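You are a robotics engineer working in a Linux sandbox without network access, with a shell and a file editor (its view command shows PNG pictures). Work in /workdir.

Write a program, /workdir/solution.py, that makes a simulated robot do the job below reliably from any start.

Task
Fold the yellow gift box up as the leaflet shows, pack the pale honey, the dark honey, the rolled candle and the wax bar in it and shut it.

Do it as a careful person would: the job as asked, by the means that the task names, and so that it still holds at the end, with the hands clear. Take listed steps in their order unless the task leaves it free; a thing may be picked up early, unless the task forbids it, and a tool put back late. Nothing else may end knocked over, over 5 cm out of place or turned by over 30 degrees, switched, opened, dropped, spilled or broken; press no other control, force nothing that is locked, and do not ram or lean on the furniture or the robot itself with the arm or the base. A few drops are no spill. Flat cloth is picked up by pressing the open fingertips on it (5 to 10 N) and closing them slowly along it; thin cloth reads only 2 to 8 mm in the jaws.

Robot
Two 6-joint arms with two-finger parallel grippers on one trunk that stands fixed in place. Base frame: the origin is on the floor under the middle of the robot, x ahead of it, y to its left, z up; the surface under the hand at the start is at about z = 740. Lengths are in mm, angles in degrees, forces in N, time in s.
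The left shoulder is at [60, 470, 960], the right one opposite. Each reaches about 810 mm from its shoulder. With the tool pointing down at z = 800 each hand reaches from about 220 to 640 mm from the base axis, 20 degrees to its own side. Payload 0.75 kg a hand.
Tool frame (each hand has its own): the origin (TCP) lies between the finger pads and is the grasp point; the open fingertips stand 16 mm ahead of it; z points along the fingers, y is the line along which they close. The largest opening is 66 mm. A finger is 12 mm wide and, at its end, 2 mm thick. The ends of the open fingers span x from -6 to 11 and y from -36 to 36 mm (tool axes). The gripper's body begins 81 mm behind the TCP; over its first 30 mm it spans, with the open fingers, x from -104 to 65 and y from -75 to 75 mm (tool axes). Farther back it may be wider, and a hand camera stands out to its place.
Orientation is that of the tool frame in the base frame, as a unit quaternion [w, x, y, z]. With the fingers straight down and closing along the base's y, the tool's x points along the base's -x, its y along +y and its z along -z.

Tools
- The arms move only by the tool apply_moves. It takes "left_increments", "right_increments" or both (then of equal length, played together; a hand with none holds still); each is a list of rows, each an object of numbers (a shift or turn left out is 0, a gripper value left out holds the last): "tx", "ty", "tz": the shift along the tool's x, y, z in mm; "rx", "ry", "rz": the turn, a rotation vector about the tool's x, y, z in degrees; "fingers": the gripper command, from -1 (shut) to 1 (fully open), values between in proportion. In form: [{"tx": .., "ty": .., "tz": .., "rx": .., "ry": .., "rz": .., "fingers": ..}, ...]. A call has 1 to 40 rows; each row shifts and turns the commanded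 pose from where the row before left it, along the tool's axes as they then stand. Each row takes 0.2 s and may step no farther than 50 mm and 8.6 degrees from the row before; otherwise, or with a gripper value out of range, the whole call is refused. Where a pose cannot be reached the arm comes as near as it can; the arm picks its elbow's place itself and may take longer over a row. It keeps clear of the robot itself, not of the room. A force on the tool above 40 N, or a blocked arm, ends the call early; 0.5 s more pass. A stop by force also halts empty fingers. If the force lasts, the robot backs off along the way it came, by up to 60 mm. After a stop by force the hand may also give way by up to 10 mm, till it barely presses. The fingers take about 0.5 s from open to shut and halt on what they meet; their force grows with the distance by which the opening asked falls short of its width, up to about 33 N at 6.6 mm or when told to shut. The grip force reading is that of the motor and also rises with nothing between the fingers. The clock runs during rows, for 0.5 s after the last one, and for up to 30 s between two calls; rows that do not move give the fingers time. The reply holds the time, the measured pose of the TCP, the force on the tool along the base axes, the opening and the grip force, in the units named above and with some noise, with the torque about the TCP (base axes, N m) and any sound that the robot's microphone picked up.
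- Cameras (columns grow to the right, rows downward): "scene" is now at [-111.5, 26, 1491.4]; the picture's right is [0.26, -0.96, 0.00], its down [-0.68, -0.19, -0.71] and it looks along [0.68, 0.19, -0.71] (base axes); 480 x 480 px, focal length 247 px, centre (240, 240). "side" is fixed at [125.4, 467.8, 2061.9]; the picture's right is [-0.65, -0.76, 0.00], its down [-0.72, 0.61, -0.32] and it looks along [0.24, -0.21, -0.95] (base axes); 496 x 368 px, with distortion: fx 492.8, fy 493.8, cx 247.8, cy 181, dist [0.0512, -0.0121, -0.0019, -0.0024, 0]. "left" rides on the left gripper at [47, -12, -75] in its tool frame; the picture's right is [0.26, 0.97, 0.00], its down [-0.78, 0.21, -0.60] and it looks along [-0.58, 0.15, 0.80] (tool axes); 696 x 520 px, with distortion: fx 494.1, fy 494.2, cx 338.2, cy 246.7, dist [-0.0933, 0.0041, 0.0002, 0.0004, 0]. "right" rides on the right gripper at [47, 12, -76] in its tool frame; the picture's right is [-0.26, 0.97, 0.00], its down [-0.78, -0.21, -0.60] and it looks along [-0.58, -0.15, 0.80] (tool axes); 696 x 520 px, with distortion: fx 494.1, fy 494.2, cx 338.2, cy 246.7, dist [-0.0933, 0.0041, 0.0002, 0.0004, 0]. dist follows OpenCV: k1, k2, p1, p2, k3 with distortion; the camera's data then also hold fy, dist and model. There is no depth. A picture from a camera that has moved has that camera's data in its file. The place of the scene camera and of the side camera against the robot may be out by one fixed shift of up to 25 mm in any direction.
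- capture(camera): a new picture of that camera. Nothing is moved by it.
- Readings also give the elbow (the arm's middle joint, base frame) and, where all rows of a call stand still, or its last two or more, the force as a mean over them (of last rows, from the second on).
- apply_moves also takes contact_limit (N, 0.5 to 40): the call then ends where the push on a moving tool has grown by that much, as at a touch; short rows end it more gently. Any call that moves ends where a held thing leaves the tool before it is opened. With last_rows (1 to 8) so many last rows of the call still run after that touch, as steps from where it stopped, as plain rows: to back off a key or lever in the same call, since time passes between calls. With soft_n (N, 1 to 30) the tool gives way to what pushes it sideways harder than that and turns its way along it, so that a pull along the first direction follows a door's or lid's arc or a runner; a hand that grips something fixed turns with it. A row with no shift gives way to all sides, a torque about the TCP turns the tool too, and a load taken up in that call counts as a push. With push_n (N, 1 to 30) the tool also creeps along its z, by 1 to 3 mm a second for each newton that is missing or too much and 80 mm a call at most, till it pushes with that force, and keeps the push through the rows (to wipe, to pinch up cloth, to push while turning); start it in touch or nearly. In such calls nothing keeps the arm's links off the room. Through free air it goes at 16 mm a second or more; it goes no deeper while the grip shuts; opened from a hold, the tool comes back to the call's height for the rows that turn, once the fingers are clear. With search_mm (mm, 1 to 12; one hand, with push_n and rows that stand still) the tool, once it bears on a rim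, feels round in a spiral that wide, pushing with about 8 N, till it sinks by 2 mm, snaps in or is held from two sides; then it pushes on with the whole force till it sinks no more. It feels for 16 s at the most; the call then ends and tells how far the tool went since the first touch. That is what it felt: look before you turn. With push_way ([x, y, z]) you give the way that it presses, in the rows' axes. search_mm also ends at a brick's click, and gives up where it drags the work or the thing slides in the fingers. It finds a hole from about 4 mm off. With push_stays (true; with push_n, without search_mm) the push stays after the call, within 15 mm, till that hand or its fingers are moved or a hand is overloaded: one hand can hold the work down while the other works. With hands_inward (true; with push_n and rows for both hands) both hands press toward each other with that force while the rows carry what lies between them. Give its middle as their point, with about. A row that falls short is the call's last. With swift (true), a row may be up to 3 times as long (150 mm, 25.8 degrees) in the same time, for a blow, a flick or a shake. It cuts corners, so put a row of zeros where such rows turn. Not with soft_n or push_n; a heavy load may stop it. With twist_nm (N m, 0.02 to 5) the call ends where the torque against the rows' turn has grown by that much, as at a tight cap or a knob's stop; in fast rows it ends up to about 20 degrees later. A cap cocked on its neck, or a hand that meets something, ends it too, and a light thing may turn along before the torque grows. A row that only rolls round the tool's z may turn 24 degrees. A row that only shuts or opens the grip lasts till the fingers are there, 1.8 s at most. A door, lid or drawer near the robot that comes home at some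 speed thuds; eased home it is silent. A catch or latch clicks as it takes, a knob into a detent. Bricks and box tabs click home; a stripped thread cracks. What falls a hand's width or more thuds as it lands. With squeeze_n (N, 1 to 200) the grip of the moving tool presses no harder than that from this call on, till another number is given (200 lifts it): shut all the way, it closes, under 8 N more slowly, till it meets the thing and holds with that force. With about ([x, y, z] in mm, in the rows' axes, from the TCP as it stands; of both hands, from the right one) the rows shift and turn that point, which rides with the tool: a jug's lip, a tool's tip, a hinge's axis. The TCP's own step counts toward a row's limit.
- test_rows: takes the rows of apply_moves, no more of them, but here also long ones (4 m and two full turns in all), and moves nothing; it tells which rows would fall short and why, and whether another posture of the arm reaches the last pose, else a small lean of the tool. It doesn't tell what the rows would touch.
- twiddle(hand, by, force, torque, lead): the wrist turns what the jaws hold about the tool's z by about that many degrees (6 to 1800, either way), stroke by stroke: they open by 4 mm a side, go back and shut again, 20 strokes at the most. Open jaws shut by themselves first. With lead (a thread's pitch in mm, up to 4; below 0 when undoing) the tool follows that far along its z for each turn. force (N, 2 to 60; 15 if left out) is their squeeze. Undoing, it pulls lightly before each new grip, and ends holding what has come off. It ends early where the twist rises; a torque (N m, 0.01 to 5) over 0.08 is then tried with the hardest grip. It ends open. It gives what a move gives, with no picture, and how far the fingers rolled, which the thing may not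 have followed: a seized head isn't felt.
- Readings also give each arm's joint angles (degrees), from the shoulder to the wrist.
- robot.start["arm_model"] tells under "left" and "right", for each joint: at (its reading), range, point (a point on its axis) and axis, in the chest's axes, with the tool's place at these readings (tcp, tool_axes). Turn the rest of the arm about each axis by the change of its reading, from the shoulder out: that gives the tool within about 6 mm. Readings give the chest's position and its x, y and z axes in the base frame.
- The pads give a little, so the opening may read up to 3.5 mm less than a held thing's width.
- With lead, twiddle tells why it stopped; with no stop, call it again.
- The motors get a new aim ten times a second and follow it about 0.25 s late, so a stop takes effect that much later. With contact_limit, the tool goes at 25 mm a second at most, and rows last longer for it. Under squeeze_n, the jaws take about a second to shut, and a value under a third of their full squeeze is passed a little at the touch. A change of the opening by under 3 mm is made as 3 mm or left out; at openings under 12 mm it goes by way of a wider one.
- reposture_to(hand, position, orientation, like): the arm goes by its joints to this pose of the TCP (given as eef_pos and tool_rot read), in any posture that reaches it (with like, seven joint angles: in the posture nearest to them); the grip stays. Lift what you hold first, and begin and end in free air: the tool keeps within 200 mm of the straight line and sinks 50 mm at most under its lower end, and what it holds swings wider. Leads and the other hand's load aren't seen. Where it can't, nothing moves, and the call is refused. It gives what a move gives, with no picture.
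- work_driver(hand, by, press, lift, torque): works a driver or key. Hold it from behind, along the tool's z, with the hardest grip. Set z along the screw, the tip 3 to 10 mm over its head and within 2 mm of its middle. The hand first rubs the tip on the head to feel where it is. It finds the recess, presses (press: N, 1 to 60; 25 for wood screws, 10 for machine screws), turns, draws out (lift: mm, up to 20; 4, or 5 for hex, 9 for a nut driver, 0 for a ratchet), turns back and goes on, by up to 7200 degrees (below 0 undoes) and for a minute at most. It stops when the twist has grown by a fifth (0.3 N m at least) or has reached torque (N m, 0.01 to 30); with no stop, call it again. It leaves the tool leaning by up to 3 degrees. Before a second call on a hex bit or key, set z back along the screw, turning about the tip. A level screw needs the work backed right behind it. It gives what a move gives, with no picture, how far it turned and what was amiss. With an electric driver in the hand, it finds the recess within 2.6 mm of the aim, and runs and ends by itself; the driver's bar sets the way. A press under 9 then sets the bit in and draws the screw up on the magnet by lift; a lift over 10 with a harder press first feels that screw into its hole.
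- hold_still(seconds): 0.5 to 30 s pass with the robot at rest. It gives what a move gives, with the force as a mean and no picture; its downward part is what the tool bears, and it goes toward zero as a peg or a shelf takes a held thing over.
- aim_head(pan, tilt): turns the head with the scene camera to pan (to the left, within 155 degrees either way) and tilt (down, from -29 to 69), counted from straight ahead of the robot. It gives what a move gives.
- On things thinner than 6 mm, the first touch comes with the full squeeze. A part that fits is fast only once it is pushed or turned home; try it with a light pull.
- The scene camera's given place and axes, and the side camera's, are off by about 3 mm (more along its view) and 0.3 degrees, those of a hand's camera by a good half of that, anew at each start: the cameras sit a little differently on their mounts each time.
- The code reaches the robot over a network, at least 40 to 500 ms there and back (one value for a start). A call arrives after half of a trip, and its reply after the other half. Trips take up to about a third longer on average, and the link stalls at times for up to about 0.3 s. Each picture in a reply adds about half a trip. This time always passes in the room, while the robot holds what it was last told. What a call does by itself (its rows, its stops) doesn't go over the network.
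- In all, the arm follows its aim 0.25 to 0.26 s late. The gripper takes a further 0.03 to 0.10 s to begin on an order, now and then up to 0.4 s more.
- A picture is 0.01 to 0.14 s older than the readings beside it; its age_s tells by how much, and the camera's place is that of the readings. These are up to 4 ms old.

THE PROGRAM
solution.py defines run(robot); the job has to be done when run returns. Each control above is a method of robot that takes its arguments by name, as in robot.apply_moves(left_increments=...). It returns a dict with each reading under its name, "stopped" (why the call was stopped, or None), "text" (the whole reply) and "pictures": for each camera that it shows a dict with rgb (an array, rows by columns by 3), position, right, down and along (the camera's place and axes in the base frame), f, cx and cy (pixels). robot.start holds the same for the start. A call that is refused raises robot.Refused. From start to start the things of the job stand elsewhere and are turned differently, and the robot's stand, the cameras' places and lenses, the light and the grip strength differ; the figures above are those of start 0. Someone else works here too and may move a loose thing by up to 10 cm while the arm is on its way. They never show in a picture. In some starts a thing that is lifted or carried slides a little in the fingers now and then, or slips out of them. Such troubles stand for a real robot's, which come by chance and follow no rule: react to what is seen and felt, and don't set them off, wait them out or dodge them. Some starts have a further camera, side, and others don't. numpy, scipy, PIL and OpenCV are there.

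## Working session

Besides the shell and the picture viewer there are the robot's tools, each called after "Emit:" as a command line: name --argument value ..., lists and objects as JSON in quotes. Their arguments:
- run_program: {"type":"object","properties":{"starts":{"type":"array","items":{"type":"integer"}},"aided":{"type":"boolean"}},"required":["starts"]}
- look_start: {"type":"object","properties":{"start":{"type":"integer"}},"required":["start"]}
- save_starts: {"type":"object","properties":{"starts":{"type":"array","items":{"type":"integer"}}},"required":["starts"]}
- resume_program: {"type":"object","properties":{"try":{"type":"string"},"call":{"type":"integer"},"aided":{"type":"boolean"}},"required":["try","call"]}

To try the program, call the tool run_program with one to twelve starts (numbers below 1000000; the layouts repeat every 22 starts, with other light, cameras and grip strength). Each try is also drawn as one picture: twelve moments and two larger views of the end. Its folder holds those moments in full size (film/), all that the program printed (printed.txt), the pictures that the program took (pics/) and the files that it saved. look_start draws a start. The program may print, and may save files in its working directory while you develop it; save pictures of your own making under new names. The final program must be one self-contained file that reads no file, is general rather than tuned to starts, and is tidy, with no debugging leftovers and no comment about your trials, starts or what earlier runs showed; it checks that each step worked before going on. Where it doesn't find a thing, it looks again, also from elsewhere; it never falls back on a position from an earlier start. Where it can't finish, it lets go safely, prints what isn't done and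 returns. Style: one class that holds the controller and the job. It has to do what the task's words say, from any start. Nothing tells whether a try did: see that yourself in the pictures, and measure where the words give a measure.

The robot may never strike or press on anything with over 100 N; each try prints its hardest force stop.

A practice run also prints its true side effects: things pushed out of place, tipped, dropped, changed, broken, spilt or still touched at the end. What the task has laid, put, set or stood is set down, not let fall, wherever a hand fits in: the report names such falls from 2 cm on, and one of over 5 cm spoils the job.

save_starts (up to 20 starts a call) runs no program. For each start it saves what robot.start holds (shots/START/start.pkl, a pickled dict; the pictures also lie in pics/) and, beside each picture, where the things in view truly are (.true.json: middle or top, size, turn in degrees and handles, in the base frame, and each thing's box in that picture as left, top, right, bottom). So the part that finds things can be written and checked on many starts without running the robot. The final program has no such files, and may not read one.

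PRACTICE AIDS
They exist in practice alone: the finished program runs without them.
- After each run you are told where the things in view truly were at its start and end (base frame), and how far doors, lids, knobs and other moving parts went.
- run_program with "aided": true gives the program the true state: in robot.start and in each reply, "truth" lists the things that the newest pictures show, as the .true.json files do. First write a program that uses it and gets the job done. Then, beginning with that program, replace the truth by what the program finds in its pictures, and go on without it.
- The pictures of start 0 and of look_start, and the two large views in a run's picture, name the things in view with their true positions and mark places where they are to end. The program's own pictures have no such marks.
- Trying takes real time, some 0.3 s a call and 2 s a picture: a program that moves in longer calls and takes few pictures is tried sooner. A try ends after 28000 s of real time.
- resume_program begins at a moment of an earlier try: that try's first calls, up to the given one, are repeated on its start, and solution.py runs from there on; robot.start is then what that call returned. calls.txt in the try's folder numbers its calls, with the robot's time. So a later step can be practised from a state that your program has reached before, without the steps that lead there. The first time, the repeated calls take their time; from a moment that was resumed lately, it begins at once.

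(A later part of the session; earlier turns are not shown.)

Emit:
run_program --starts '[24,25,26,27,28,31,36,39,40,41]' --aided true

```text
start 24: the program ran to its end; ended at 1115 s after 518 calls; force stops 0; side effects: none; picture: runs/112_start24/film.png
truly, at the start (base frame, mm): yellow gift box middle [405.0, 415.0, 741.0], turned -115.0 degrees; pale honey middle [422.0, -77.0, 767.0], turned 123.0 degrees; yellow gift box inside top [409.0, 413.0, 743.0], turned -115.0 degrees; dark honey middle [379.0, -9.0, 767.0], turned 123.0 degrees; rolled candle middle [506.0, -23.0, 765.0], turned 123.0 degrees; wax bar middle [463.0, 44.0, 758.0], turned -147.0 degrees; honey gift fittings board middle [443.0, -16.0, 744.0], turned 123.0 degrees; yellow gift box back wall middle [485.0, 378.0, 741.0], turned to -0.0 degrees (shut 90.0, open 0.0); yellow gift box right outer wall middle [352.0, 302.0, 741.0], turned to -0.0 degrees (shut 90.0, open 0.0); yellow gift box right back ear middle [435.0, 274.0, 741.0], turned to 0.0 degrees (shut 90.0, open 0.0); yellow gift box front wall middle [326.0, 452.0, 741.0], turned to 0.0 degrees (shut 90.0, open 0.0); yellow gift box right wall top middle [338.0, 270.0, 741.0], turned to 0.0 degrees (shut 90.0, open 0.0); yellow gift box right front ear middle [278.0, 347.0, 741.0], turned to -0.0 degrees (shut 90.0, open 0.0); yellow gift box right inner wall middle [323.0, 239.0, 741.0], turned to 0.0 degrees (shut 90.0, open 0.0); yellow gift box lid middle [563.0, 341.0, 741.0], turned to -0.0 degrees (shut 90.0, open 0.0); yellow gift box right lid wing middle [519.0, 246.0, 741.0], turned to 0.0 degrees (shut 90.0, open 0.0)
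truly, at the end (base frame, mm): yellow gift box middle [458.0, 258.0, 741.0], turned -65.0 degrees; pale honey middle [497.0, 227.0, 762.0], turned -154.0 degrees; dark honey middle [475.0, 276.0, 762.0], turned 167.0 degrees; rolled candle middle [454.0, 238.0, 760.0], turned -167.0 degrees; wax bar middle [438.0, 299.0, 753.0], turned -153.0 degrees; yellow gift box left wall top middle [419.0, 340.0, 805.0], turned to 86.8 degrees (shut 90.0, open 0.0); yellow gift box lid middle [458.0, 258.0, 803.0], turned to 90.5 degrees (shut 90.0, open 0.0); yellow gift box left lid wing middle [424.0, 332.0, 780.0], turned to 90.8 degrees (shut 90.0, open 0.0); yellow gift box left front ear middle [391.0, 326.0, 772.0], turned to 89.5 degrees (shut 90.0, open 0.0); yellow gift box left inner wall middle [421.0, 336.0, 774.0], turned to 92.5 degrees (shut 90.0, open 0.0); yellow gift box left outer wall middle [418.0, 343.0, 773.0], turned to 89.6 degrees (shut 90.0, open 0.0); yellow gift box tuck flap middle [409.0, 235.0, 773.0], turned to 89.1 degrees (shut 90.0, open 0.0); yellow gift box front wall middle [406.0, 234.0, 773.0], turned to 89.2 degrees (shut 90.0, open 0.0); yellow gift box left back ear middle [447.0, 353.0, 771.0], turned to 89.5 degrees (shut 90.0, open 0.0); yellow gift box right wall top middle [496.0, 176.0, 804.0], turned to 90.8 degrees (shut 90.0, open 0.0); yellow gift box back wall middle [508.0, 282.0, 773.0], turned to 91.1 degrees (shut 90.0, open 0.0)
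truly, parts that move: yellow gift box back wall turns from 90 (shut) to 0 (open) degrees: -0 at the start, -0 to 148.4 on the way, 91.1 at the end; yellow gift box right outer wall turns from 90 (shut) to 0 (open) degrees: -0 at the start, -0 to 90.4 on the way, 89.6 at the end; yellow gift box right back ear turns from 90 (shut) to 0 (open) degrees: 0 at the start, -12.9 to 168.8 on the way, 89.5 at the end; yellow gift box front wall turns from 90 (shut) to 0 (open) degrees: 0 at the start, -0.3 to 147.9 on the way, 89.2 at the end; yellow gift box right wall top turns from 90 (shut) to 0 (open) degrees: 0 at the start, 0 to 99.2 on the way, 90.8 at the end; yellow gift box right front ear turns from 90 (shut) to 0 (open) degrees: -0 at the start, -12.3 to 156.7 on the way, 89.5 at the end; yellow gift box right inner wall turns from 90 (shut) to 0 (open) degrees: 0 at the start, 0 to 98.8 on the way, 88.6 at the end; yellow gift box lid turns from 90 (shut) to 0 (open) degrees: -0 at the start, -9.2 to 90.5 on the way, 90.5 at the end

start 25: the program ran to its end; ended at 1090 s after 509 calls; force stops 0; side effects: none; picture: runs/112_start25/film.png
truly, at the start (base frame, mm): yellow gift box middle [286.0, 341.0, 741.0], turned -94.0 degrees; pale honey middle [434.0, -50.0, 767.0], turned -141.0 degrees; yellow gift box inside top [290.0, 341.0, 743.0], turned -94.0 degrees; dark honey middle [372.0, -100.0, 767.0], turned -141.0 degrees; rolled candle middle [372.0, 28.0, 765.0], turned -141.0 degrees; wax bar middle [309.0, -22.0, 758.0], turned -51.0 degrees; yellow gift box back wall middle [374.0, 335.0, 741.0], turned to -0.0 degrees (shut 90.0, open 0.0); yellow gift box lid middle [460.0, 330.0, 741.0], turned to -0.0 degrees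 (shut 90.0, open 0.0); yellow gift box left back ear middle [380.0, 450.0, 741.0], turned to 0.0 degrees (shut 90.0, open 0.0); yellow gift box right back ear middle [366.0, 221.0, 741.0], turned to 0.0 degrees (shut 90.0, open 0.0); yellow gift box left lid wing middle [467.0, 435.0, 741.0], turned to 0.0 degrees (shut 90.0, open 0.0); yellow gift box left outer wall middle [294.0, 466.0, 741.0], turned to -0.0 degrees (shut 90.0, open 0.0); yellow gift box right lid wing middle [454.0, 225.0, 741.0], turned to 0.0 degrees (shut 90.0, open 0.0); yellow gift box right outer wall middle [278.0, 216.0, 741.0], turned to -0.0 degrees (shut 90.0, open 0.0); yellow gift box front wall middle [199.0, 346.0, 741.0], turned to 0.0 degrees (shut 90.0, open 0.0); yellow gift box left wall top middle [296.0, 500.0, 741.0], turned to 0.0 degrees (shut 90.0, open 0.0)
truly, at the end (base frame, mm): yellow gift box middle [452.0, 260.0, 741.0], turned -65.0 degrees; pale honey middle [488.0, 231.0, 762.0], turned -48.0 degrees; dark honey middle [468.0, 277.0, 762.0], turned -44.0 degrees; rolled candle middle [444.0, 241.0, 760.0], turned -22.0 degrees; wax bar middle [429.0, 299.0, 753.0], turned 26.0 degrees; yellow gift box left wall top middle [413.0, 342.0, 805.0], turned to 83.4 degrees (shut 90.0, open 0.0); yellow gift box lid middle [452.0, 260.0, 804.0], turned to 89.7 degrees (shut 90.0, open 0.0); yellow gift box left lid wing middle [417.0, 334.0, 780.0], turned to 90.9 degrees (shut 90.0, open 0.0); yellow gift box left front ear middle [385.0, 328.0, 772.0], turned to 89.5 degrees (shut 90.0, open 0.0); yellow gift box left inner wall middle [415.0, 338.0, 774.0], turned to 95.9 degrees (shut 90.0, open 0.0); yellow gift box left outer wall middle [412.0, 345.0,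 773.0], turned to 89.6 degrees (shut 90.0, open 0.0); yellow gift box tuck flap middle [403.0, 237.0, 775.0], turned to 90.0 degrees (shut 90.0, open 0.0); yellow gift box front wall middle [400.0, 236.0, 773.0], turned to 89.2 degrees (shut 90.0, open 0.0); yellow gift box left back ear middle [441.0, 355.0, 771.0], turned to 89.5 degrees (shut 90.0, open 0.0); yellow gift box right wall top middle [490.0, 178.0, 805.0], turned to 89.2 degrees (shut 90.0, open 0.0); yellow gift box back wall middle [502.0, 284.0, 773.0], turned to 91.2 degrees (shut 90.0, open 0.0)
truly, parts that move: yellow gift box back wall turns from 90 (shut) to 0 (open) degrees: -0 at the start, -0 to 148.2 on the way, 91.2 at the end; yellow gift box lid turns from 90 (shut) to 0 (open) degrees: -0 at the start, -10 to 89.7 on the way, 89.7 at the end; yellow gift box left back ear turns from 90 (shut) to 0 (open) degrees: 0 at the start, -27.8 to 131.6 on the way, 89.5 at the end; yellow gift box right back ear turns from 90 (shut) to 0 (open) degrees: 0 at the start, -12.8 to 140.4 on the way, 89.5 at the end; yellow gift box left lid wing turns from 90 (shut) to 0 (open) degrees: 0 at the start, 0 to 159.2 on the way, 90.9 at the end; yellow gift box left outer wall turns from 90 (shut) to 0 (open) degrees: -0 at the start, -0 to 90.4 on the way, 89.6 at the end; yellow gift box right lid wing turns from 90 (shut) to 0 (open) degrees: 0 at the start, 0 to 158.4 on the way, 90.4 at the end; yellow gift box right outer wall turns from 90 (shut) to 0 (open) degrees: -0 at the start, -0 to 90.4 on the way, 89.6 at the end

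start 26: the program ran to its end; ended at 1379 s after 552 calls; force stops 0; side effects: none; picture: runs/112_start26/film.png
truly, at the start (base frame, mm): yellow gift box middle [367.0, 288.0, 741.0], turned -77.0 degrees; pale honey middle [381.0, -34.0, 767.0], turned -16.0 degrees; yellow gift box inside top [371.0, 289.0, 743.0], turned -77.0 degrees; dark honey middle [457.0, -57.0, 767.0], turned -16.0 degrees; rolled candle middle [352.0, -130.0, 765.0], turned -16.0 degrees; wax bar middle [429.0, -152.0, 758.0], turned 74.0 degrees; honey gift fittings board middle [405.0, -93.0, 744.0], turned -16.0 degrees; yellow gift box right outer wall middle [395.0, 166.0, 741.0], turned to -0.0 degrees (shut 90.0, open 0.0); yellow gift box right front ear middle [309.0, 156.0, 741.0], turned to -0.0 degrees (shut 90.0, open 0.0); yellow gift box right wall top middle [403.0, 133.0, 741.0], turned to 0.0 degrees (shut 90.0, open 0.0); yellow gift box front wall middle [281.0, 268.0, 741.0], turned to 0.0 degrees (shut 90.0, open 0.0); yellow gift box right back ear middle [477.0, 196.0, 741.0], turned to 0.0 degrees (shut 90.0, open 0.0); yellow gift box right inner wall middle [411.0, 99.0, 741.0], turned to 0.0 degrees (shut 90.0, open 0.0); yellow gift box back wall middle [453.0, 308.0, 741.0], turned to -0.0 degrees (shut 90.0, open 0.0); yellow gift box right lid wing middle [561.0, 226.0, 741.0], turned to 0.0 degrees (shut 90.0, open 0.0); yellow gift box left front ear middle [256.0, 380.0, 741.0], turned to -0.0 degrees (shut 90.0, open 0.0)
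truly, at the end (base frame, mm): yellow gift box middle [449.0, 272.0, 741.0], turned -60.0 degrees; pale honey middle [496.0, 245.0, 762.0], turned 100.0 degrees; yellow gift box inside top [452.0, 274.0, 743.0], turned -60.0 degrees; dark honey middle [467.0, 294.0, 762.0], turned 71.0 degrees; rolled candle middle [448.0, 254.0, 760.0], turned 21.0 degrees; wax bar middle [429.0, 313.0, 753.0], turned -148.0 degrees; yellow gift box left wall top middle [403.0, 350.0, 805.0], turned to 87.2 degrees (shut 90.0, open 0.0); yellow gift box lid middle [449.0, 272.0, 802.0], turned to 90.9 degrees (shut 90.0, open 0.0); yellow gift box left front ear middle [376.0, 334.0, 772.0], turned to 89.5 degrees (shut 90.0, open 0.0); yellow gift box left lid wing middle [409.0, 343.0, 779.0], turned to 92.0 degrees (shut 90.0, open 0.0); yellow gift box left inner wall middle [405.0, 347.0, 774.0], turned to 92.2 degrees (shut 90.0, open 0.0); yellow gift box left outer wall middle [402.0, 353.0, 773.0], turned to 89.6 degrees (shut 90.0, open 0.0); yellow gift box front wall middle [399.0, 244.0, 773.0], turned to 89.2 degrees (shut 90.0, open 0.0); yellow gift box tuck flap middle [402.0, 245.0, 772.0], turned to 88.7 degrees (shut 90.0, open 0.0); yellow gift box left back ear middle [430.0, 366.0, 771.0], turned to 89.5 degrees (shut 90.0, open 0.0); yellow gift box right wall top middle [494.0, 194.0, 805.0], turned to 85.8 degrees (shut 90.0, open 0.0)
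truly, parts that move: yellow gift box right outer wall turns from 90 (shut) to 0 (open) degrees: -0 at the start, -0 to 90.4 on the way, 89.6 at the end; yellow gift box right front ear turns from 90 (shut) to 0 (open) degrees: -0 at the start, -11.9 to 152.1 on the way, 89.5 at the end; yellow gift box right wall top turns from 90 (shut) to 0 (open) degrees: 0 at the start, -0.1 to 99.2 on the way, 85.8 at the end; yellow gift box front wall turns from 90 (shut) to 0 (open) degrees: 0 at the start, -0.8 to 147.6 on the way, 89.2 at the end; yellow gift box right back ear turns from 90 (shut) to 0 (open) degrees: 0 at the start, -13.3 to 167.5 on the way, 89.5 at the end; yellow gift box right inner wall turns from 90 (shut) to 0 (open) degrees: 0 at the start, -0.1 to 106.7 on the way, 93.6 at the end; yellow gift box back wall turns from 90 (shut) to 0 (open) degrees: -0 at the start, -0 to 148.3 on the way, 91.2 at the end; yellow gift box right lid wing turns from 90 (shut) to 0 (open) degrees: 0 at the start, 0 to 158.6 on the way, 91.5 at the end

start 27: the program ran to its end; ended at 1244 s after 542 calls; force stops 0; side effects: none; picture: runs/112_start27/film.png
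truly, at the start (base frame, mm): yellow gift box middle [293.0, 275.0, 741.0], turned -77.0 degrees; pale honey middle [395.0, -36.0, 767.0], turned -20.0 degrees; yellow gift box inside top [296.0, 276.0, 743.0], turned -77.0 degrees; dark honey middle [470.0, -64.0, 767.0], turned -20.0 degrees; rolled candle middle [360.0, -130.0, 765.0], turned -20.0 degrees; wax bar middle [435.0, -158.0, 758.0], turned 70.0 degrees; honey gift fittings board middle [415.0, -97.0, 744.0], turned -20.0 degrees; yellow gift box right inner wall middle [336.0, 86.0, 741.0], turned to 0.0 degrees (shut 90.0, open 0.0); yellow gift box right wall top middle [329.0, 119.0, 741.0], turned to 0.0 degrees (shut 90.0, open 0.0); yellow gift box right outer wall middle [321.0, 153.0, 741.0], turned to -0.0 degrees (shut 90.0, open 0.0); yellow gift box right front ear middle [234.0, 143.0, 741.0], turned to -0.0 degrees (shut 90.0, open 0.0); yellow gift box right back ear middle [403.0, 182.0, 741.0], turned to 0.0 degrees (shut 90.0, open 0.0); yellow gift box front wall middle [207.0, 255.0, 741.0], turned to 0.0 degrees (shut 90.0, open 0.0); yellow gift box back wall middle [378.0, 295.0, 741.0], turned to -0.0 degrees (shut 90.0, open 0.0); yellow gift box right lid wing middle [487.0, 212.0, 741.0], turned to 0.0 degrees (shut 90.0, open 0.0); yellow gift box lid middle [463.0, 314.0, 741.0], turned to -0.0 degrees (shut 90.0, open 0.0)
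truly, at the end (base frame, mm): yellow gift box middle [461.0, 253.0, 741.0], turned -63.0 degrees; pale honey middle [501.0, 221.0, 762.0], turned 88.0 degrees; yellow gift box inside top [464.0, 254.0, 743.0], turned -63.0 degrees; dark honey middle [478.0, 269.0, 762.0], turned 60.0 degrees; rolled candle middle [453.0, 230.0, 760.0], turned 166.0 degrees; wax bar middle [436.0, 292.0, 753.0], turned -152.0 degrees; yellow gift box left wall top middle [420.0, 333.0, 805.0], turned to 81.8 degrees (shut 90.0, open 0.0); yellow gift box lid middle [461.0, 253.0, 804.0], turned to 89.3 degrees (shut 90.0, open 0.0); yellow gift box left lid wing middle [424.0, 325.0, 781.0], turned to 91.1 degrees (shut 90.0, open 0.0); yellow gift box left front ear middle [392.0, 318.0, 772.0], turned to 89.5 degrees (shut 90.0, open 0.0); yellow gift box left inner wall middle [422.0, 330.0, 774.0], turned to 97.4 degrees (shut 90.0, open 0.0); yellow gift box left outer wall middle [418.0, 336.0, 773.0], turned to 89.6 degrees (shut 90.0, open 0.0); yellow gift box tuck flap middle [413.0, 228.0, 776.0], turned to 90.3 degrees (shut 90.0, open 0.0); yellow gift box front wall middle [410.0, 227.0, 773.0], turned to 89.2 degrees (shut 90.0, open 0.0); yellow gift box left back ear middle [447.0, 347.0, 771.0], turned to 89.5 degrees (shut 90.0, open 0.0); yellow gift box right wall top middle [502.0, 172.0, 805.0], turned to 82.6 degrees (shut 90.0, open 0.0)
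truly, parts that move: yellow gift box right inner wall turns from 90 (shut) to 0 (open) degrees: 0 at the start, -0.4 to 106.6 on the way, 96.7 at the end; yellow gift box right wall top turns from 90 (shut) to 0 (open) degrees: 0 at the start, -0.1 to 99.6 on the way, 82.6 at the end; yellow gift box right outer wall turns from 90 (shut) to 0 (open) degrees: -0 at the start, -0 to 90.4 on the way, 89.6 at the end; yellow gift box right front ear turns from 90 (shut) to 0 (open) degrees: -0 at the start, -9.9 to 146.8 on the way, 89.5 at the end; yellow gift box right back ear turns from 90 (shut) to 0 (open) degrees: 0 at the start, -11.2 to 161.7 on the way, 89.5 at the end; yellow gift box front wall turns from 90 (shut) to 0 (open) degrees: 0 at the start, 0 to 146.5 on the way, 89.2 at the end; yellow gift box back wall turns from 90 (shut) to 0 (open) degrees: -0 at the start, -0 to 146.9 on the way, 91.2 at the end; yellow gift box right lid wing turns from 90 (shut) to 0 (open) degrees: 0 at the start, 0 to 159.6 on the way, 91.4 at the end

start 28: the program ran to its end; ended at 1120 s after 513 calls; force stops 0; side effects: none; picture: runs/112_start28/film.png
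truly, at the start (base frame, mm): yellow gift box middle [331.0, 348.0, 741.0], turned -90.0 degrees; pale honey middle [558.0, -2.0, 767.0], turned -149.0 degrees; yellow gift box inside top [335.0, 348.0, 743.0], turned -90.0 degrees; dark honey middle [490.0, -44.0, 767.0], turned -149.0 degrees; rolled candle middle [506.0, 83.0, 765.0], turned -149.0 degrees; wax bar middle [438.0, 41.0, 758.0], turned -59.0 degrees; yellow gift box right back ear middle [418.0, 233.0, 741.0], turned to 0.0 degrees (shut 90.0, open 0.0); yellow gift box right outer wall middle [331.0, 223.0, 741.0], turned to -0.0 degrees (shut 90.0, open 0.0); yellow gift box back wall middle [420.0, 348.0, 741.0], turned to -0.0 degrees (shut 90.0, open 0.0); yellow gift box right wall top middle [331.0, 188.0, 741.0], turned to 0.0 degrees (shut 90.0, open 0.0); yellow gift box right front ear middle [245.0, 233.0, 741.0], turned to -0.0 degrees (shut 90.0, open 0.0); yellow gift box right inner wall middle [331.0, 154.0, 741.0], turned to 0.0 degrees (shut 90.0, open 0.0); yellow gift box front wall middle [244.0, 348.0, 741.0], turned to 0.0 degrees (shut 90.0, open 0.0); yellow gift box right lid wing middle [506.0, 242.0, 741.0], turned to 0.0 degrees (shut 90.0, open 0.0); yellow gift box lid middle [506.0, 348.0, 741.0], turned to -0.0 degrees (shut 90.0, open 0.0); yellow gift box left back ear middle [418.0, 463.0, 741.0], turned to 0.0 degrees (shut 90.0, open 0.0)
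truly, at the end (base frame, mm): yellow gift box middle [439.0, 265.0, 741.0], turned -60.0 degrees; pale honey middle [481.0, 234.0, 762.0], turned -78.0 degrees; dark honey middle [457.0, 281.0, 762.0], turned -64.0 degrees; rolled candle middle [433.0, 242.0, 760.0], turned -75.0 degrees; wax bar middle [417.0, 305.0, 753.0], turned 30.0 degrees; yellow gift box left wall top middle [395.0, 343.0, 805.0], turned to 83.3 degrees (shut 90.0, open 0.0); yellow gift box lid middle [440.0, 265.0, 802.0], turned to 91.2 degrees (shut 90.0, open 0.0); yellow gift box left front ear middle [367.0, 327.0, 772.0], turned to 89.5 degrees (shut 90.0, open 0.0); yellow gift box left lid wing middle [400.0, 336.0, 779.0], turned to 91.0 degrees (shut 90.0, open 0.0); yellow gift box left inner wall middle [397.0, 340.0, 774.0], turned to 96.0 degrees (shut 90.0, open 0.0); yellow gift box left outer wall middle [393.0, 346.0, 773.0], turned to 89.6 degrees (shut 90.0, open 0.0); yellow gift box front wall middle [390.0, 237.0, 773.0], turned to 89.2 degrees (shut 90.0, open 0.0); yellow gift box tuck flap middle [393.0, 238.0, 772.0], turned to 88.4 degrees (shut 90.0, open 0.0); yellow gift box left back ear middle [422.0, 358.0, 771.0], turned to 89.5 degrees (shut 90.0, open 0.0); yellow gift box right wall top middle [484.0, 186.0, 805.0], turned to 88.3 degrees (shut 90.0, open 0.0); yellow gift box back wall middle [488.0, 292.0, 773.0], turned to 91.2 degrees (shut 90.0, open 0.0)
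truly, parts that move: yellow gift box right back ear turns from 90 (shut) to 0 (open) degrees: 0 at the start, -13.2 to 167.8 on the way, 89.5 at the end; yellow gift box right outer wall turns from 90 (shut) to 0 (open) degrees: -0 at the start, -0 to 90.4 on the way, 89.6 at the end; yellow gift box back wall turns from 90 (shut) to 0 (open) degrees: -0 at the start, -0 to 148.5 on the way, 91.2 at the end; yellow gift box right wall top turns from 90 (shut) to 0 (open) degrees: 0 at the start, -0.1 to 99.3 on the way, 88.3 at the end; yellow gift box right front ear turns from 90 (shut) to 0 (open) degrees: -0 at the start, -11.5 to 153.1 on the way, 89.5 at the end; yellow gift box right inner wall turns from 90 (shut) to 0 (open) degrees: 0 at the start, -0.2 to 99.4 on the way, 91 at the end; yellow gift box front wall turns from 90 (shut) to 0 (open) degrees: 0 at the start, 0 to 147.4 on the way, 89.2 at the end; yellow gift box right lid wing turns from 90 (shut) to 0 (open) degrees: 0 at the start, 0 to 158.3 on the way, 90.4 at the end

start 31: the program ran to its end; ended at 1383 s after 591 calls; force stops 0; side effects: none; picture: runs/112_start31/film.png
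truly, at the start (base frame, mm): yellow gift box middle [430.0, 183.0, 741.0], turned -51.0 degrees; pale honey middle [467.0, -192.0, 767.0], turned 167.0 degrees; yellow gift box inside top [433.0, 186.0, 743.0], turned -51.0 degrees; dark honey middle [389.0, -175.0, 767.0], turned 167.0 degrees; rolled candle middle [489.0, -95.0, 765.0], turned 167.0 degrees; wax bar middle [411.0, -77.0, 758.0], turned -103.0 degrees; yellow gift box front wall middle [361.0, 129.0, 741.0], turned to 0.0 degrees (shut 90.0, open 0.0); yellow gift box left front ear middle [290.0, 219.0, 741.0], turned to -0.0 degrees (shut 90.0, open 0.0); yellow gift box right front ear middle [434.0, 39.0, 741.0], turned to -0.0 degrees (shut 90.0, open 0.0); yellow gift box left outer wall middle [352.0, 281.0, 741.0], turned to -0.0 degrees (shut 90.0, open 0.0); honey gift fittings board middle [439.0, -135.0, 744.0], turned 167.0 degrees; yellow gift box left wall top middle [330.0, 308.0, 741.0], turned to 0.0 degrees (shut 90.0, open 0.0); yellow gift box right outer wall middle [508.0, 86.0, 741.0], turned to -0.0 degrees (shut 90.0, open 0.0); yellow gift box back wall middle [499.0, 238.0, 741.0], turned to -0.0 degrees (shut 90.0, open 0.0); yellow gift box left inner wall middle [309.0, 335.0, 741.0], turned to 0.0 degrees (shut 90.0, open 0.0); yellow gift box right wall top middle [530.0, 58.0, 741.0], turned to 0.0 degrees (shut 90.0, open 0.0)
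truly, at the end (base frame, mm): yellow gift box middle [463.0, 264.0, 741.0], turned -63.0 degrees; pale honey middle [502.0, 236.0, 762.0], turned -9.0 degrees; yellow gift box inside top [466.0, 265.0, 743.0], turned -63.0 degrees; dark honey middle [478.0, 282.0, 762.0], turned -57.0 degrees; rolled candle middle [458.0, 242.0, 760.0], turned -116.0 degrees; wax bar middle [437.0, 304.0, 753.0], turned 30.0 degrees; yellow gift box left wall top middle [422.0, 344.0, 805.0], turned to 87.8 degrees (shut 90.0, open 0.0); yellow gift box lid middle [463.0, 264.0, 803.0], turned to 90.3 degrees (shut 90.0, open 0.0); yellow gift box left lid wing middle [426.0, 337.0, 780.0], turned to 91.3 degrees (shut 90.0, open 0.0); yellow gift box left front ear middle [394.0, 330.0, 772.0], turned to 89.5 degrees (shut 90.0, open 0.0); yellow gift box left inner wall middle [424.0, 341.0, 774.0], turned to 91.5 degrees (shut 90.0, open 0.0); yellow gift box left outer wall middle [421.0, 347.0, 773.0], turned to 89.6 degrees (shut 90.0, open 0.0); yellow gift box tuck flap middle [415.0, 239.0, 774.0], turned to 89.3 degrees (shut 90.0, open 0.0); yellow gift box front wall middle [412.0, 238.0, 773.0], turned to 89.2 degrees (shut 90.0, open 0.0); yellow gift box left back ear middle [450.0, 358.0, 771.0], turned to 89.5 degrees (shut 90.0, open 0.0); yellow gift box right wall top middle [503.0, 183.0, 805.0], turned to 85.6 degrees (shut 90.0, open 0.0)
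truly, parts that move: yellow gift box front wall turns from 90 (shut) to 0 (open) degrees: 0 at the start, 0 to 148 on the way, 89.2 at the end; yellow gift box left front ear turns from 90 (shut) to 0 (open) degrees: -0 at the start, -25.8 to 152.1 on the way, 89.5 at the end; yellow gift box right front ear turns from 90 (shut) to 0 (open) degrees: -0 at the start, -12.7 to 156.7 on the way, 89.5 at the end; yellow gift box left outer wall turns from 90 (shut) to 0 (open) degrees: -0 at the start, -0 to 90.4 on the way, 89.6 at the end; yellow gift box left wall top turns from 90 (shut) to 0 (open) degrees: 0 at the start, -0.1 to 99.3 on the way, 87.8 at the end; yellow gift box right outer wall turns from 90 (shut) to 0 (open) degrees: -0 at the start, -0 to 90.4 on the way, 89.6 at the end; yellow gift box back wall turns from 90 (shut) to 0 (open) degrees: -0 at the start, -0 to 148.6 on the way, 91.2 at the end; yellow gift box left inner wall turns from 90 (shut) to 0 (open) degrees: 0 at the start, 0 to 109.5 on the way, 91.5 at the end

start 36: the program ran to its end; ended at 1085 s after 506 calls; force stops 0; side effects: none; picture: runs/112_start36/film.png
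truly, at the start (base frame, mm): yellow gift box middle [303.0, 407.0, 741.0], turned -73.0 degrees; pale honey middle [386.0, -12.0, 767.0], turned 152.0 degrees; yellow gift box inside top [307.0, 408.0, 743.0], turned -73.0 degrees; dark honey middle [315.0, 25.0, 767.0], turned 152.0 degrees; rolled candle middle [433.0, 76.0, 765.0], turned 152.0 degrees; wax bar middle [362.0, 113.0, 758.0], turned -118.0 degrees; honey gift fittings board middle [374.0, 50.0, 744.0], turned 152.0 degrees; yellow gift box right inner wall middle [360.0, 222.0, 741.0], turned to 0.0 degrees (shut 90.0, open 0.0); yellow gift box right wall top middle [350.0, 254.0, 741.0], turned to 0.0 degrees (shut 90.0, open 0.0); yellow gift box right front ear middle [254.0, 272.0, 741.0], turned to -0.0 degrees (shut 90.0, open 0.0); yellow gift box back wall middle [387.0, 433.0, 741.0], turned to -0.0 degrees (shut 90.0, open 0.0); yellow gift box right outer wall middle [340.0, 288.0, 741.0], turned to -0.0 degrees (shut 90.0, open 0.0); yellow gift box left back ear middle [352.0, 543.0, 741.0], turned to 0.0 degrees (shut 90.0, open 0.0); yellow gift box left outer wall middle [266.0, 527.0, 741.0], turned to -0.0 degrees (shut 90.0, open 0.0); yellow gift box lid middle [470.0, 459.0, 741.0], turned to -0.0 degrees (shut 90.0, open 0.0); yellow gift box left wall top middle [256.0, 560.0, 741.0], turned to 0.0 degrees (shut 90.0, open 0.0)
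truly, at the end (base frame, mm): yellow gift box middle [450.0, 290.0, 741.0], turned -62.0 degrees; pale honey middle [490.0, 263.0, 762.0], turned -155.0 degrees; yellow gift box inside top [453.0, 292.0, 743.0], turned -62.0 degrees; rolled candle middle [443.0, 272.0, 760.0], turned -101.0 degrees; wax bar middle [427.0, 330.0, 753.0], turned 28.0 degrees; yellow gift box left wall top middle [407.0, 370.0, 805.0], turned to 88.9 degrees (shut 90.0, open 0.0); yellow gift box lid middle [450.0, 290.0, 802.0], turned to 91.0 degrees (shut 90.0, open 0.0); yellow gift box left front ear middle [379.0, 355.0, 772.0], turned to 89.5 degrees (shut 90.0, open 0.0); yellow gift box left lid wing middle [412.0, 363.0, 779.0], turned to 91.0 degrees (shut 90.0, open 0.0); yellow gift box left inner wall middle [409.0, 367.0, 774.0], turned to 90.5 degrees (shut 90.0, open 0.0); yellow gift box left outer wall middle [406.0, 373.0, 773.0], turned to 89.6 degrees (shut 90.0, open 0.0); yellow gift box front wall middle [399.0, 264.0, 773.0], turned to 89.3 degrees (shut 90.0, open 0.0); yellow gift box tuck flap middle [402.0, 265.0, 772.0], turned to 88.6 degrees (shut 90.0, open 0.0); yellow gift box left back ear middle [435.0, 384.0, 771.0], turned to 89.5 degrees (shut 90.0, open 0.0); yellow gift box right wall top middle [492.0, 211.0, 805.0], turned to 90.3 degrees (shut 90.0, open 0.0); yellow gift box back wall middle [499.0, 316.0, 773.0], turned to 91.1 degrees (shut 90.0, open 0.0)
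truly, parts that move: yellow gift box right inner wall turns from 90 (shut) to 0 (open) degrees: 0 at the start, 0 to 103.7 on the way, 89 at the end; yellow gift box right wall top turns from 90 (shut) to 0 (open) degrees: 0 at the start, 0 to 99.7 on the way, 90.3 at the end; yellow gift box right front ear turns from 90 (shut) to 0 (open) degrees: -0 at the start, -9.9 to 153.4 on the way, 89.5 at the end; yellow gift box back wall turns from 90 (shut) to 0 (open) degrees: -0 at the start, -0 to 148.2 on the way, 91.1 at the end; yellow gift box right outer wall turns from 90 (shut) to 0 (open) degrees: -0 at the start, -0 to 90.4 on the way, 89.6 at the end; yellow gift box left back ear turns from 90 (shut) to 0 (open) degrees: 0 at the start, -27.8 to 140.7 on the way, 89.5 at the end; yellow gift box left outer wall turns from 90 (shut) to 0 (open) degrees: -0 at the start, -0 to 90.4 on the way, 89.6 at the end; yellow gift box lid turns from 90 (shut) to 0 (open) degrees: -0 at the start, -10.3 to 91 on the way, 91 at the end

start 39: the program ran to its end; ended at 1272 s after 572 calls; force stops 0; side effects: none; picture: runs/112_start39/film.png
truly, at the start (base frame, mm): yellow gift box middle [380.0, 300.0, 741.0], turned -84.0 degrees; pale honey middle [529.0, 19.0, 767.0], turned -34.0 degrees; yellow gift box inside top [384.0, 300.0, 743.0], turned -84.0 degrees; dark honey middle [596.0, -26.0, 767.0], turned -34.0 degrees; rolled candle middle [474.0, -65.0, 765.0], turned -34.0 degrees; wax bar middle [540.0, -109.0, 758.0], turned 56.0 degrees; yellow gift box right outer wall middle [393.0, 176.0, 741.0], turned to -0.0 degrees (shut 90.0, open 0.0); yellow gift box right front ear middle [306.0, 176.0, 741.0], turned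 to -0.0 degrees (shut 90.0, open 0.0); yellow gift box right wall top middle [397.0, 141.0, 741.0], turned to 0.0 degrees (shut 90.0, open 0.0); yellow gift box front wall middle [293.0, 291.0, 741.0], turned to 0.0 degrees (shut 90.0, open 0.0); yellow gift box right inner wall middle [401.0, 107.0, 741.0], turned to 0.0 degrees (shut 90.0, open 0.0); yellow gift box right back ear middle [478.0, 195.0, 741.0], turned to 0.0 degrees (shut 90.0, open 0.0); yellow gift box back wall middle [468.0, 309.0, 741.0], turned to -0.0 degrees (shut 90.0, open 0.0); honey gift fittings board middle [535.0, -45.0, 744.0], turned -34.0 degrees; yellow gift box left front ear middle [282.0, 405.0, 741.0], turned to -0.0 degrees (shut 90.0, open 0.0); yellow gift box right lid wing middle [565.0, 214.0, 741.0], turned to 0.0 degrees (shut 90.0, open 0.0)
truly, at the end (base frame, mm): yellow gift box middle [438.0, 260.0, 741.0], turned -59.0 degrees; pale honey middle [482.0, 238.0, 762.0], turned 41.0 degrees; yellow gift box inside top [441.0, 262.0, 743.0], turned -59.0 degrees; dark honey middle [454.0, 282.0, 762.0], turned 66.0 degrees; rolled candle middle [437.0, 241.0, 760.0], turned 146.0 degrees; wax bar middle [416.0, 301.0, 753.0], turned -147.0 degrees; yellow gift box left wall top middle [391.0, 338.0, 805.0], turned to 83.6 degrees (shut 90.0, open 0.0); yellow gift box lid middle [438.0, 261.0, 803.0], turned to 90.6 degrees (shut 90.0, open 0.0); yellow gift box left lid wing middle [396.0, 330.0, 780.0], turned to 91.6 degrees (shut 90.0, open 0.0); yellow gift box left front ear middle [364.0, 321.0, 772.0], turned to 89.5 degrees (shut 90.0, open 0.0); yellow gift box left inner wall middle [393.0, 334.0, 774.0], turned to 95.7 degrees (shut 90.0, open 0.0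); yellow gift box left outer wall middle [389.0, 340.0, 773.0], turned to 89.6 degrees (shut 90.0, open 0.0); yellow gift box left back ear middle [418.0, 354.0, 771.0], turned to 89.5 degrees (shut 90.0, open 0.0); yellow gift box tuck flap middle [392.0, 233.0, 774.0], turned to 89.0 degrees (shut 90.0, open 0.0); yellow gift box front wall middle [389.0, 231.0, 773.0], turned to 89.5 degrees (shut 90.0, open 0.0); yellow gift box right wall top middle [484.0, 183.0, 804.0], turned to 91.3 degrees (shut 90.0, open 0.0)
truly, parts that move: yellow gift box right outer wall turns from 90 (shut) to 0 (open) degrees: -0 at the start, -0 to 90.4 on the way, 89.6 at the end; yellow gift box right front ear turns from 90 (shut) to 0 (open) degrees: -0 at the start, -12.2 to 155.3 on the way, 89.5 at the end; yellow gift box right wall top turns from 90 (shut) to 0 (open) degrees: 0 at the start, 0 to 99.8 on the way, 91.3 at the end; yellow gift box front wall turns from 90 (shut) to 0 (open) degrees: 0 at the start, -0.5 to 147.9 on the way, 89.5 at the end; yellow gift box right inner wall turns from 90 (shut) to 0 (open) degrees: 0 at the start, 0 to 98.8 on the way, 88 at the end; yellow gift box right back ear turns from 90 (shut) to 0 (open) degrees: 0 at the start, -13.1 to 140 on the way, 89.5 at the end; yellow gift box back wall turns from 90 (shut) to 0 (open) degrees: -0 at the start, -0 to 148.1 on the way, 90.9 at the end; yellow gift box left front ear turns from 90 (shut) to 0 (open) degrees: -0 at the start, -25.6 to 154.2 on the way, 89.5 at the end

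start 40: the program ran to its end; ended at 1200 s after 569 calls; force stops 0; side effects: none; picture: runs/112_start40/film.png
truly, at the start (base frame, mm): yellow gift box middle [402.0, 237.0, 741.0], turned -69.0 degrees; pale honey middle [388.0, -68.0, 767.0], turned -39.0 degrees; yellow gift box inside top [406.0, 238.0, 743.0], turned -69.0 degrees; dark honey middle [450.0, -118.0, 767.0], turned -39.0 degrees; rolled candle middle [325.0, -145.0, 765.0], turned -39.0 degrees; wax bar middle [387.0, -196.0, 758.0], turned 51.0 degrees; yellow gift box front wall middle [321.0, 205.0, 741.0], turned to 0.0 degrees (shut 90.0, open 0.0); honey gift fittings board middle [388.0, -132.0, 744.0], turned -39.0 degrees; yellow gift box right front ear middle [363.0, 98.0, 741.0], turned to -0.0 degrees (shut 90.0, open 0.0); yellow gift box right outer wall middle [448.0, 120.0, 741.0], turned to -0.0 degrees (shut 90.0, open 0.0); yellow gift box back wall middle [485.0, 269.0, 741.0], turned to -0.0 degrees (shut 90.0, open 0.0); yellow gift box left front ear middle [280.0, 313.0, 741.0], turned to -0.0 degrees (shut 90.0, open 0.0); yellow gift box right wall top middle [460.0, 88.0, 741.0], turned to 0.0 degrees (shut 90.0, open 0.0); yellow gift box left outer wall middle [357.0, 353.0, 741.0], turned to -0.0 degrees (shut 90.0, open 0.0); yellow gift box right back ear middle [525.0, 161.0, 741.0], turned to 0.0 degrees (shut 90.0, open 0.0); yellow gift box right inner wall middle [473.0, 56.0, 741.0], turned to 0.0 degrees (shut 90.0, open 0.0)
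truly, at the end (base frame, mm): yellow gift box middle [461.0, 253.0, 741.0], turned -63.0 degrees; pale honey middle [503.0, 225.0, 762.0], turned 24.0 degrees; yellow gift box inside top [464.0, 255.0, 743.0], turned -63.0 degrees; dark honey middle [477.0, 272.0, 762.0], turned 113.0 degrees; rolled candle middle [457.0, 232.0, 760.0], turned 6.0 degrees; wax bar middle [437.0, 291.0, 753.0], turned -152.0 degrees; yellow gift box left wall top middle [420.0, 333.0, 804.0], turned to 91.1 degrees (shut 90.0, open 0.0); yellow gift box lid middle [461.0, 253.0, 803.0], turned to 90.7 degrees (shut 90.0, open 0.0); yellow gift box left lid wing middle [424.0, 325.0, 779.0], turned to 91.4 degrees (shut 90.0, open 0.0); yellow gift box left front ear middle [391.0, 318.0, 772.0], turned to 89.5 degrees (shut 90.0, open 0.0); yellow gift box left outer wall middle [418.0, 336.0, 773.0], turned to 89.6 degrees (shut 90.0, open 0.0); yellow gift box left inner wall middle [421.0, 330.0, 773.0], turned to 88.3 degrees (shut 90.0, open 0.0); yellow gift box front wall middle [410.0, 227.0, 773.0], turned to 89.2 degrees (shut 90.0, open 0.0); yellow gift box tuck flap middle [413.0, 228.0, 773.0], turned to 88.9 degrees (shut 90.0, open 0.0); yellow gift box left back ear middle [447.0, 347.0, 771.0], turned to 89.5 degrees (shut 90.0, open 0.0); yellow gift box right wall top middle [502.0, 172.0, 805.0], turned to 89.8 degrees (shut 90.0, open 0.0)
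truly, parts that move: yellow gift box front wall turns from 90 (shut) to 0 (open) degrees: 0 at the start, -0.1 to 148.2 on the way, 89.2 at the end; yellow gift box right front ear turns from 90 (shut) to 0 (open) degrees: -0 at the start, -12.6 to 152.1 on the way, 89.5 at the end; yellow gift box right outer wall turns from 90 (shut) to 0 (open) degrees: -0 at the start, -0 to 90.4 on the way, 89.6 at the end; yellow gift box back wall turns from 90 (shut) to 0 (open) degrees: -0 at the start, -0 to 148.3 on the way, 91.2 at the end; yellow gift box left front ear turns from 90 (shut) to 0 (open) degrees: -0 at the start, -26.5 to 149.9 on the way, 89.5 at the end; yellow gift box right wall top turns from 90 (shut) to 0 (open) degrees: 0 at the start, -0.5 to 99.5 on the way, 89.8 at the end; yellow gift box left outer wall turns from 90 (shut) to 0 (open) degrees: -0 at the start, -0 to 90.4 on the way, 89.6 at the end; yellow gift box right back ear turns from 90 (shut) to 0 (open) degrees: 0 at the start, -13.2 to 165.8 on the way, 89.5 at the end

start 41: the program ran to its end; ended at 1182 s after 542 calls; force stops 0; side effects: none; picture: runs/112_start41/film.png
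truly, at the start (base frame, mm): yellow gift box middle [265.0, 338.0, 741.0], turned -73.0 degrees; pale honey middle [363.0, -104.0, 767.0], turned 69.0 degrees; yellow gift box inside top [269.0, 339.0, 743.0], turned -73.0 degrees; dark honey middle [392.0, -29.0, 767.0], turned 69.0 degrees; rolled candle middle [457.0, -139.0, 765.0], turned 69.0 degrees; wax bar middle [485.0, -64.0, 758.0], turned 159.0 degrees; yellow gift box back wall middle [350.0, 363.0, 741.0], turned to -0.0 degrees (shut 90.0, open 0.0); yellow gift box lid middle [432.0, 389.0, 741.0], turned to -0.0 degrees (shut 90.0, open 0.0); yellow gift box right back ear middle [382.0, 253.0, 741.0], turned to 0.0 degrees (shut 90.0, open 0.0); honey gift fittings board middle [424.0, -84.0, 744.0], turned 69.0 degrees; yellow gift box right lid wing middle [463.0, 288.0, 741.0], turned to 0.0 degrees (shut 90.0, open 0.0); yellow gift box left back ear middle [315.0, 473.0, 741.0], turned to 0.0 degrees (shut 90.0, open 0.0); yellow gift box left lid wing middle [402.0, 489.0, 741.0], turned to 0.0 degrees (shut 90.0, open 0.0); yellow gift box right outer wall middle [302.0, 218.0, 741.0], turned to -0.0 degrees (shut 90.0, open 0.0); yellow gift box tuck flap middle [511.0, 413.0, 741.0], turned to -0.0 degrees (shut 90.0, open 0.0); yellow gift box right wall top middle [312.0, 185.0, 741.0], turned to 0.0 degrees (shut 90.0, open 0.0)
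truly, at the end (base frame, mm): yellow gift box middle [433.0, 282.0, 741.0], turned -54.0 degrees; pale honey middle [476.0, 261.0, 762.0], turned 166.0 degrees; yellow gift box inside top [436.0, 284.0, 743.0], turned -54.0 degrees; dark honey middle [446.0, 303.0, 762.0], turned 148.0 degrees; rolled candle middle [436.0, 263.0, 760.0], turned 100.0 degrees; wax bar middle [404.0, 318.0, 753.0], turned -142.0 degrees; yellow gift box left wall top middle [380.0, 355.0, 805.0], turned to 80.4 degrees (shut 90.0, open 0.0); yellow gift box lid middle [433.0, 282.0, 802.0], turned to 90.9 degrees (shut 90.0, open 0.0); yellow gift box left lid wing middle [385.0, 348.0, 779.0], turned to 91.3 degrees (shut 90.0, open 0.0); yellow gift box left front ear middle [354.0, 336.0, 772.0], turned to 89.5 degrees (shut 90.0, open 0.0); yellow gift box left inner wall middle [382.0, 352.0, 775.0], turned to 98.9 degrees (shut 90.0, open 0.0); yellow gift box left outer wall middle [378.0, 358.0, 773.0], turned to 89.6 degrees (shut 90.0, open 0.0); yellow gift box left back ear middle [405.0, 373.0, 771.0], turned to 89.5 degrees (shut 90.0, open 0.0); yellow gift box front wall middle [387.0, 248.0, 773.0], turned to 89.2 degrees (shut 90.0, open 0.0); yellow gift box tuck flap middle [389.0, 250.0, 772.0], turned to 88.7 degrees (shut 90.0, open 0.0); yellow gift box right wall top middle [486.0, 209.0, 805.0], turned to 87.4 degrees (shut 90.0, open 0.0)
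truly, parts that move: yellow gift box back wall turns from 90 (shut) to 0 (open) degrees: -0 at the start, -0 to 147.1 on the way, 91.2 at the end; yellow gift box lid turns from 90 (shut) to 0 (open) degrees: -0 at the start, -9.4 to 90.9 on the way, 90.9 at the end; yellow gift box right back ear turns from 90 (shut) to 0 (open) degrees: 0 at the start, -11.5 to 167 on the way, 89.5 at the end; yellow gift box right lid wing turns from 90 (shut) to 0 (open) degrees: 0 at the start, 0 to 158.4 on the way, 90.4 at the end; yellow gift box left back ear turns from 90 (shut) to 0 (open) degrees: 0 at the start, -24.8 to 140.6 on the way, 89.5 at the end; yellow gift box left lid wing turns from 90 (shut) to 0 (open) degrees: 0 at the start, 0 to 160.1 on the way, 91.3 at the end; yellow gift box right outer wall turns from 90 (shut) to 0 (open) degrees: -0 at the start, -0 to 90.4 on the way, 89.6 at the end; yellow gift box tuck flap turns from 90 (shut) to 0 (open) degrees: -0 at the start, -33 to 119.6 on the way, 88.7 at the end
```

```bash
cd /workdir; ./keep 112; ./sm 112; for d in data/112_*; do grep LOOK $d/out.txt | tail -2 | sed 's/.*\] //' | tr '\n' '|'; echo; done | cut -c1-170
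```

```text
== 112_start24: #518 END t=1115 243
FAIL raise_wall (1,) the crease ('back ear', 1) stands at 16 degrees only
== 112_start25: #509 END t=1090 232
== 112_start26: #552 END t=1378 237
FAIL pack ('wax bar',) the left hand can't get at the wax bar
== 112_start27: #542 END t=1244 231
== 112_start28: #512 END t=1120 231
FAIL fold_ear (1, 1) reposture_to was refused: it found no way there; nothing moved
== 112_start31: #591 END t=1382 485
== 112_start36: #506 END t=1085 231
== 112_start39: #572 END t=1272 410
FAIL rock (-1,) the crease ('outer', -1) stands at 28 degrees only
== 112_start40: #569 END t=1200 398
== 112_start41: #542 END t=1182 505
lid=98/86 tuck=80/93|lid=102/90 tuck=79/89|
lid=94/88 tuck=83/91 lwt=90/83 liw=89/96|lid=95/90 tuck=82/90 lwt=90/83 liw=89/96|
lid=95/87 tuck=82/92|lid=96/91 tuck=80/89|
lid=95/88 tuck=82/92 lwt=89/82 liw=89/97 rwt=90/83 riw=89/97|lid=95/89 tuck=82/90 lwt=89/82 liw=89/97 rwt=90/83 riw=89/97|
lid=94/87 tuck=84/92 lwt=89/83 liw=89/96|lid=94/91 lwt=89/83 liw=89/96|
lid=93/89 tuck=84/91|lid=94/90 tuck=83/89|
lid=101/87 tuck=76/93|lid=103/91 tuck=76/89|
lid=96/87 tuck=81/92 liw=89/96|lid=96/91 tuck=80/89 liw=89/96|
lid=94/88 tuck=83/91|lid=96/91 tuck=81/89|
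lid=96/89 tuck=80/91 lwt=89/80 liw=89/99|lid=97/91 tuck=80/89 lwt=89/80 liw=89/99|
```

```bash
cd /workdir; for s in 25 27 41 40; do echo == $s; awk '/step16 /,/step18 /' data/112_start$s/out.txt | grep -vE "settle|travel" | sed 's/  */ /g; s/\[ /[/g' | cut -c1-110; done;  ./tr 112 14 18 'lwt|rwt' | sed 's/||*/|/g' | grep -E "lock_side|square" | rev | cut -c1-50 | rev | paste - - - - | cut -c1-200
```

```text
== 25
#316 step16 square_side[-1] t=701
319 square_side [-8 -87 68] e [1.7 -1.7 0.8] F [1 -1 8] w 0.0 box[4 -5 1]-1/0 
320 press [-8 -87 68] e [1.5 -0.5 -0.1] F [4 -2 15] w 0.0 box[4 -5 1]-1/0 rwt=89 riw=90
321 square_side [-8 -87 102] e [-0. -1. -0.8] F [-1 1 -6] w 0.0 box[3 -5 1]-1/0 
#321 step17 square_side[1] t=709
325 square_side [-8 87 68] e [1.5 0.9 0.7] F [1 0 6] w 0.0 box[3 -5 1]-1/0 
326 press [-8 87 68] e [1.4 0.9 0.3] F [6 0 11] w 0.0 box[3 -5 1]-1/0 
327 square_side [-8 87 102] e [1. -1.2 1.8] F [-2 0 -6] w 0.0 box[2 -5 1]-0/0 
#327 step18 look[] t=719
== 27
#322 step16 square_side[-1] t=764
324 square_side [-8 -87 68] e [1.3 0.2 1.4] F [0 0 7] w 0.0 box[4 5 1]0/0 riw=99
325 press [-8 -87 68] e [1.2 0.4 1. ] F [3 0 13] w 0.0 box[4 5 1]0/0 bw=89
326 square_side [-8 -87 102] e [0.4 0.1 1.4] F [-1 0 -6] w 0.0 box[2 6 1]0/0 rwt=82 riw=97
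#326 step17 square_side[1] t=772
329 square_side [-8 87 68] e [0.9 -0.6 0.1] F [-1 1 7] w 0.0 box[3 6 1]0/0 
330 press [-8 87 68] e [0.5 -0.3 -0.5] F [3 0 12] w 0.0 box[2 6 2]0/0 lwt=82
331 square_side [-8 87 102] e [1.4 0.5 0.5] F [0 1 -5] w 0.0 box[2 6 1]0/0 liw=98
#331 step18 look[] t=781
== 41
#312 step16 square_side[-1] t=715
316 square_side [-8 -87 68] e [-0.4 -0.6 1. ] F [-2 1 9] w 0.0 box[-6 -9 1]-1/0 
317 press [-8 -87 68] e [-1.3 0. -1.1] F [2 0 12] w 0.0 box[-6 -9 2]-1/0 rwt=86 riw=93
318 square_side [-8 -87 102] e [0.9 2.2 0.6] F [1 1 -6] w 0.0 box[-6 -9 1]-1/0 
#318 step17 square_side[1] t=724
321 square_side [-8 87 68] e [1.1 -1.3 0.5] F [0 0 8] w 0.0 box[-6 -9 1]-1/0 
322 press [-8 87 68] e [1.1 -1.3 0.3] F [2 0 12] w 0.0 box[-6 -9 1]-1/0 
323 square_side [-8 87 102] e [0. 0.5 -0.2] F [-1 -1 -6] w 0.0 box[-8 -9 1]-0/0 
#323 step18 look[] t=733
== 40
#322 step16 square_side[-1] t=705
325 square_side [-8 -87 68] e [0. -0.8 0.9] F [0 0 8] w 0.0 box[5 11 1]1/0 
326 press [-8 -87 68] e [0.1 -0. 0.4] F [1 0 16] w 0.0 box[5 11 1]1/0 
327 square_side [-8 -87 102] e [1.2 -1.9 1.4] F [0 0 -5] w 0.0 box[5 11 1]1/0 riw=90
#327 step17 square_side[1] t=713
331 square_side [-8 87 68] e [0.4 0.9 1. ] F [0 1 7] w 0.0 box[5 11 2]1/0 
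332 press [-8 87 68] e [0.5 -0.3 0.3] F [-1 -1 15] w 0.0 box[5 11 1]1/0 lwt=91 liw=88
333 square_side [-8 87 102] e [1. -0.2 0.3] F [0 0 -6] w 0.0 box[4 11 1]1/0 
#333 step18 look[] t=723bash: rev: command not found
bash: rev: command not found
```

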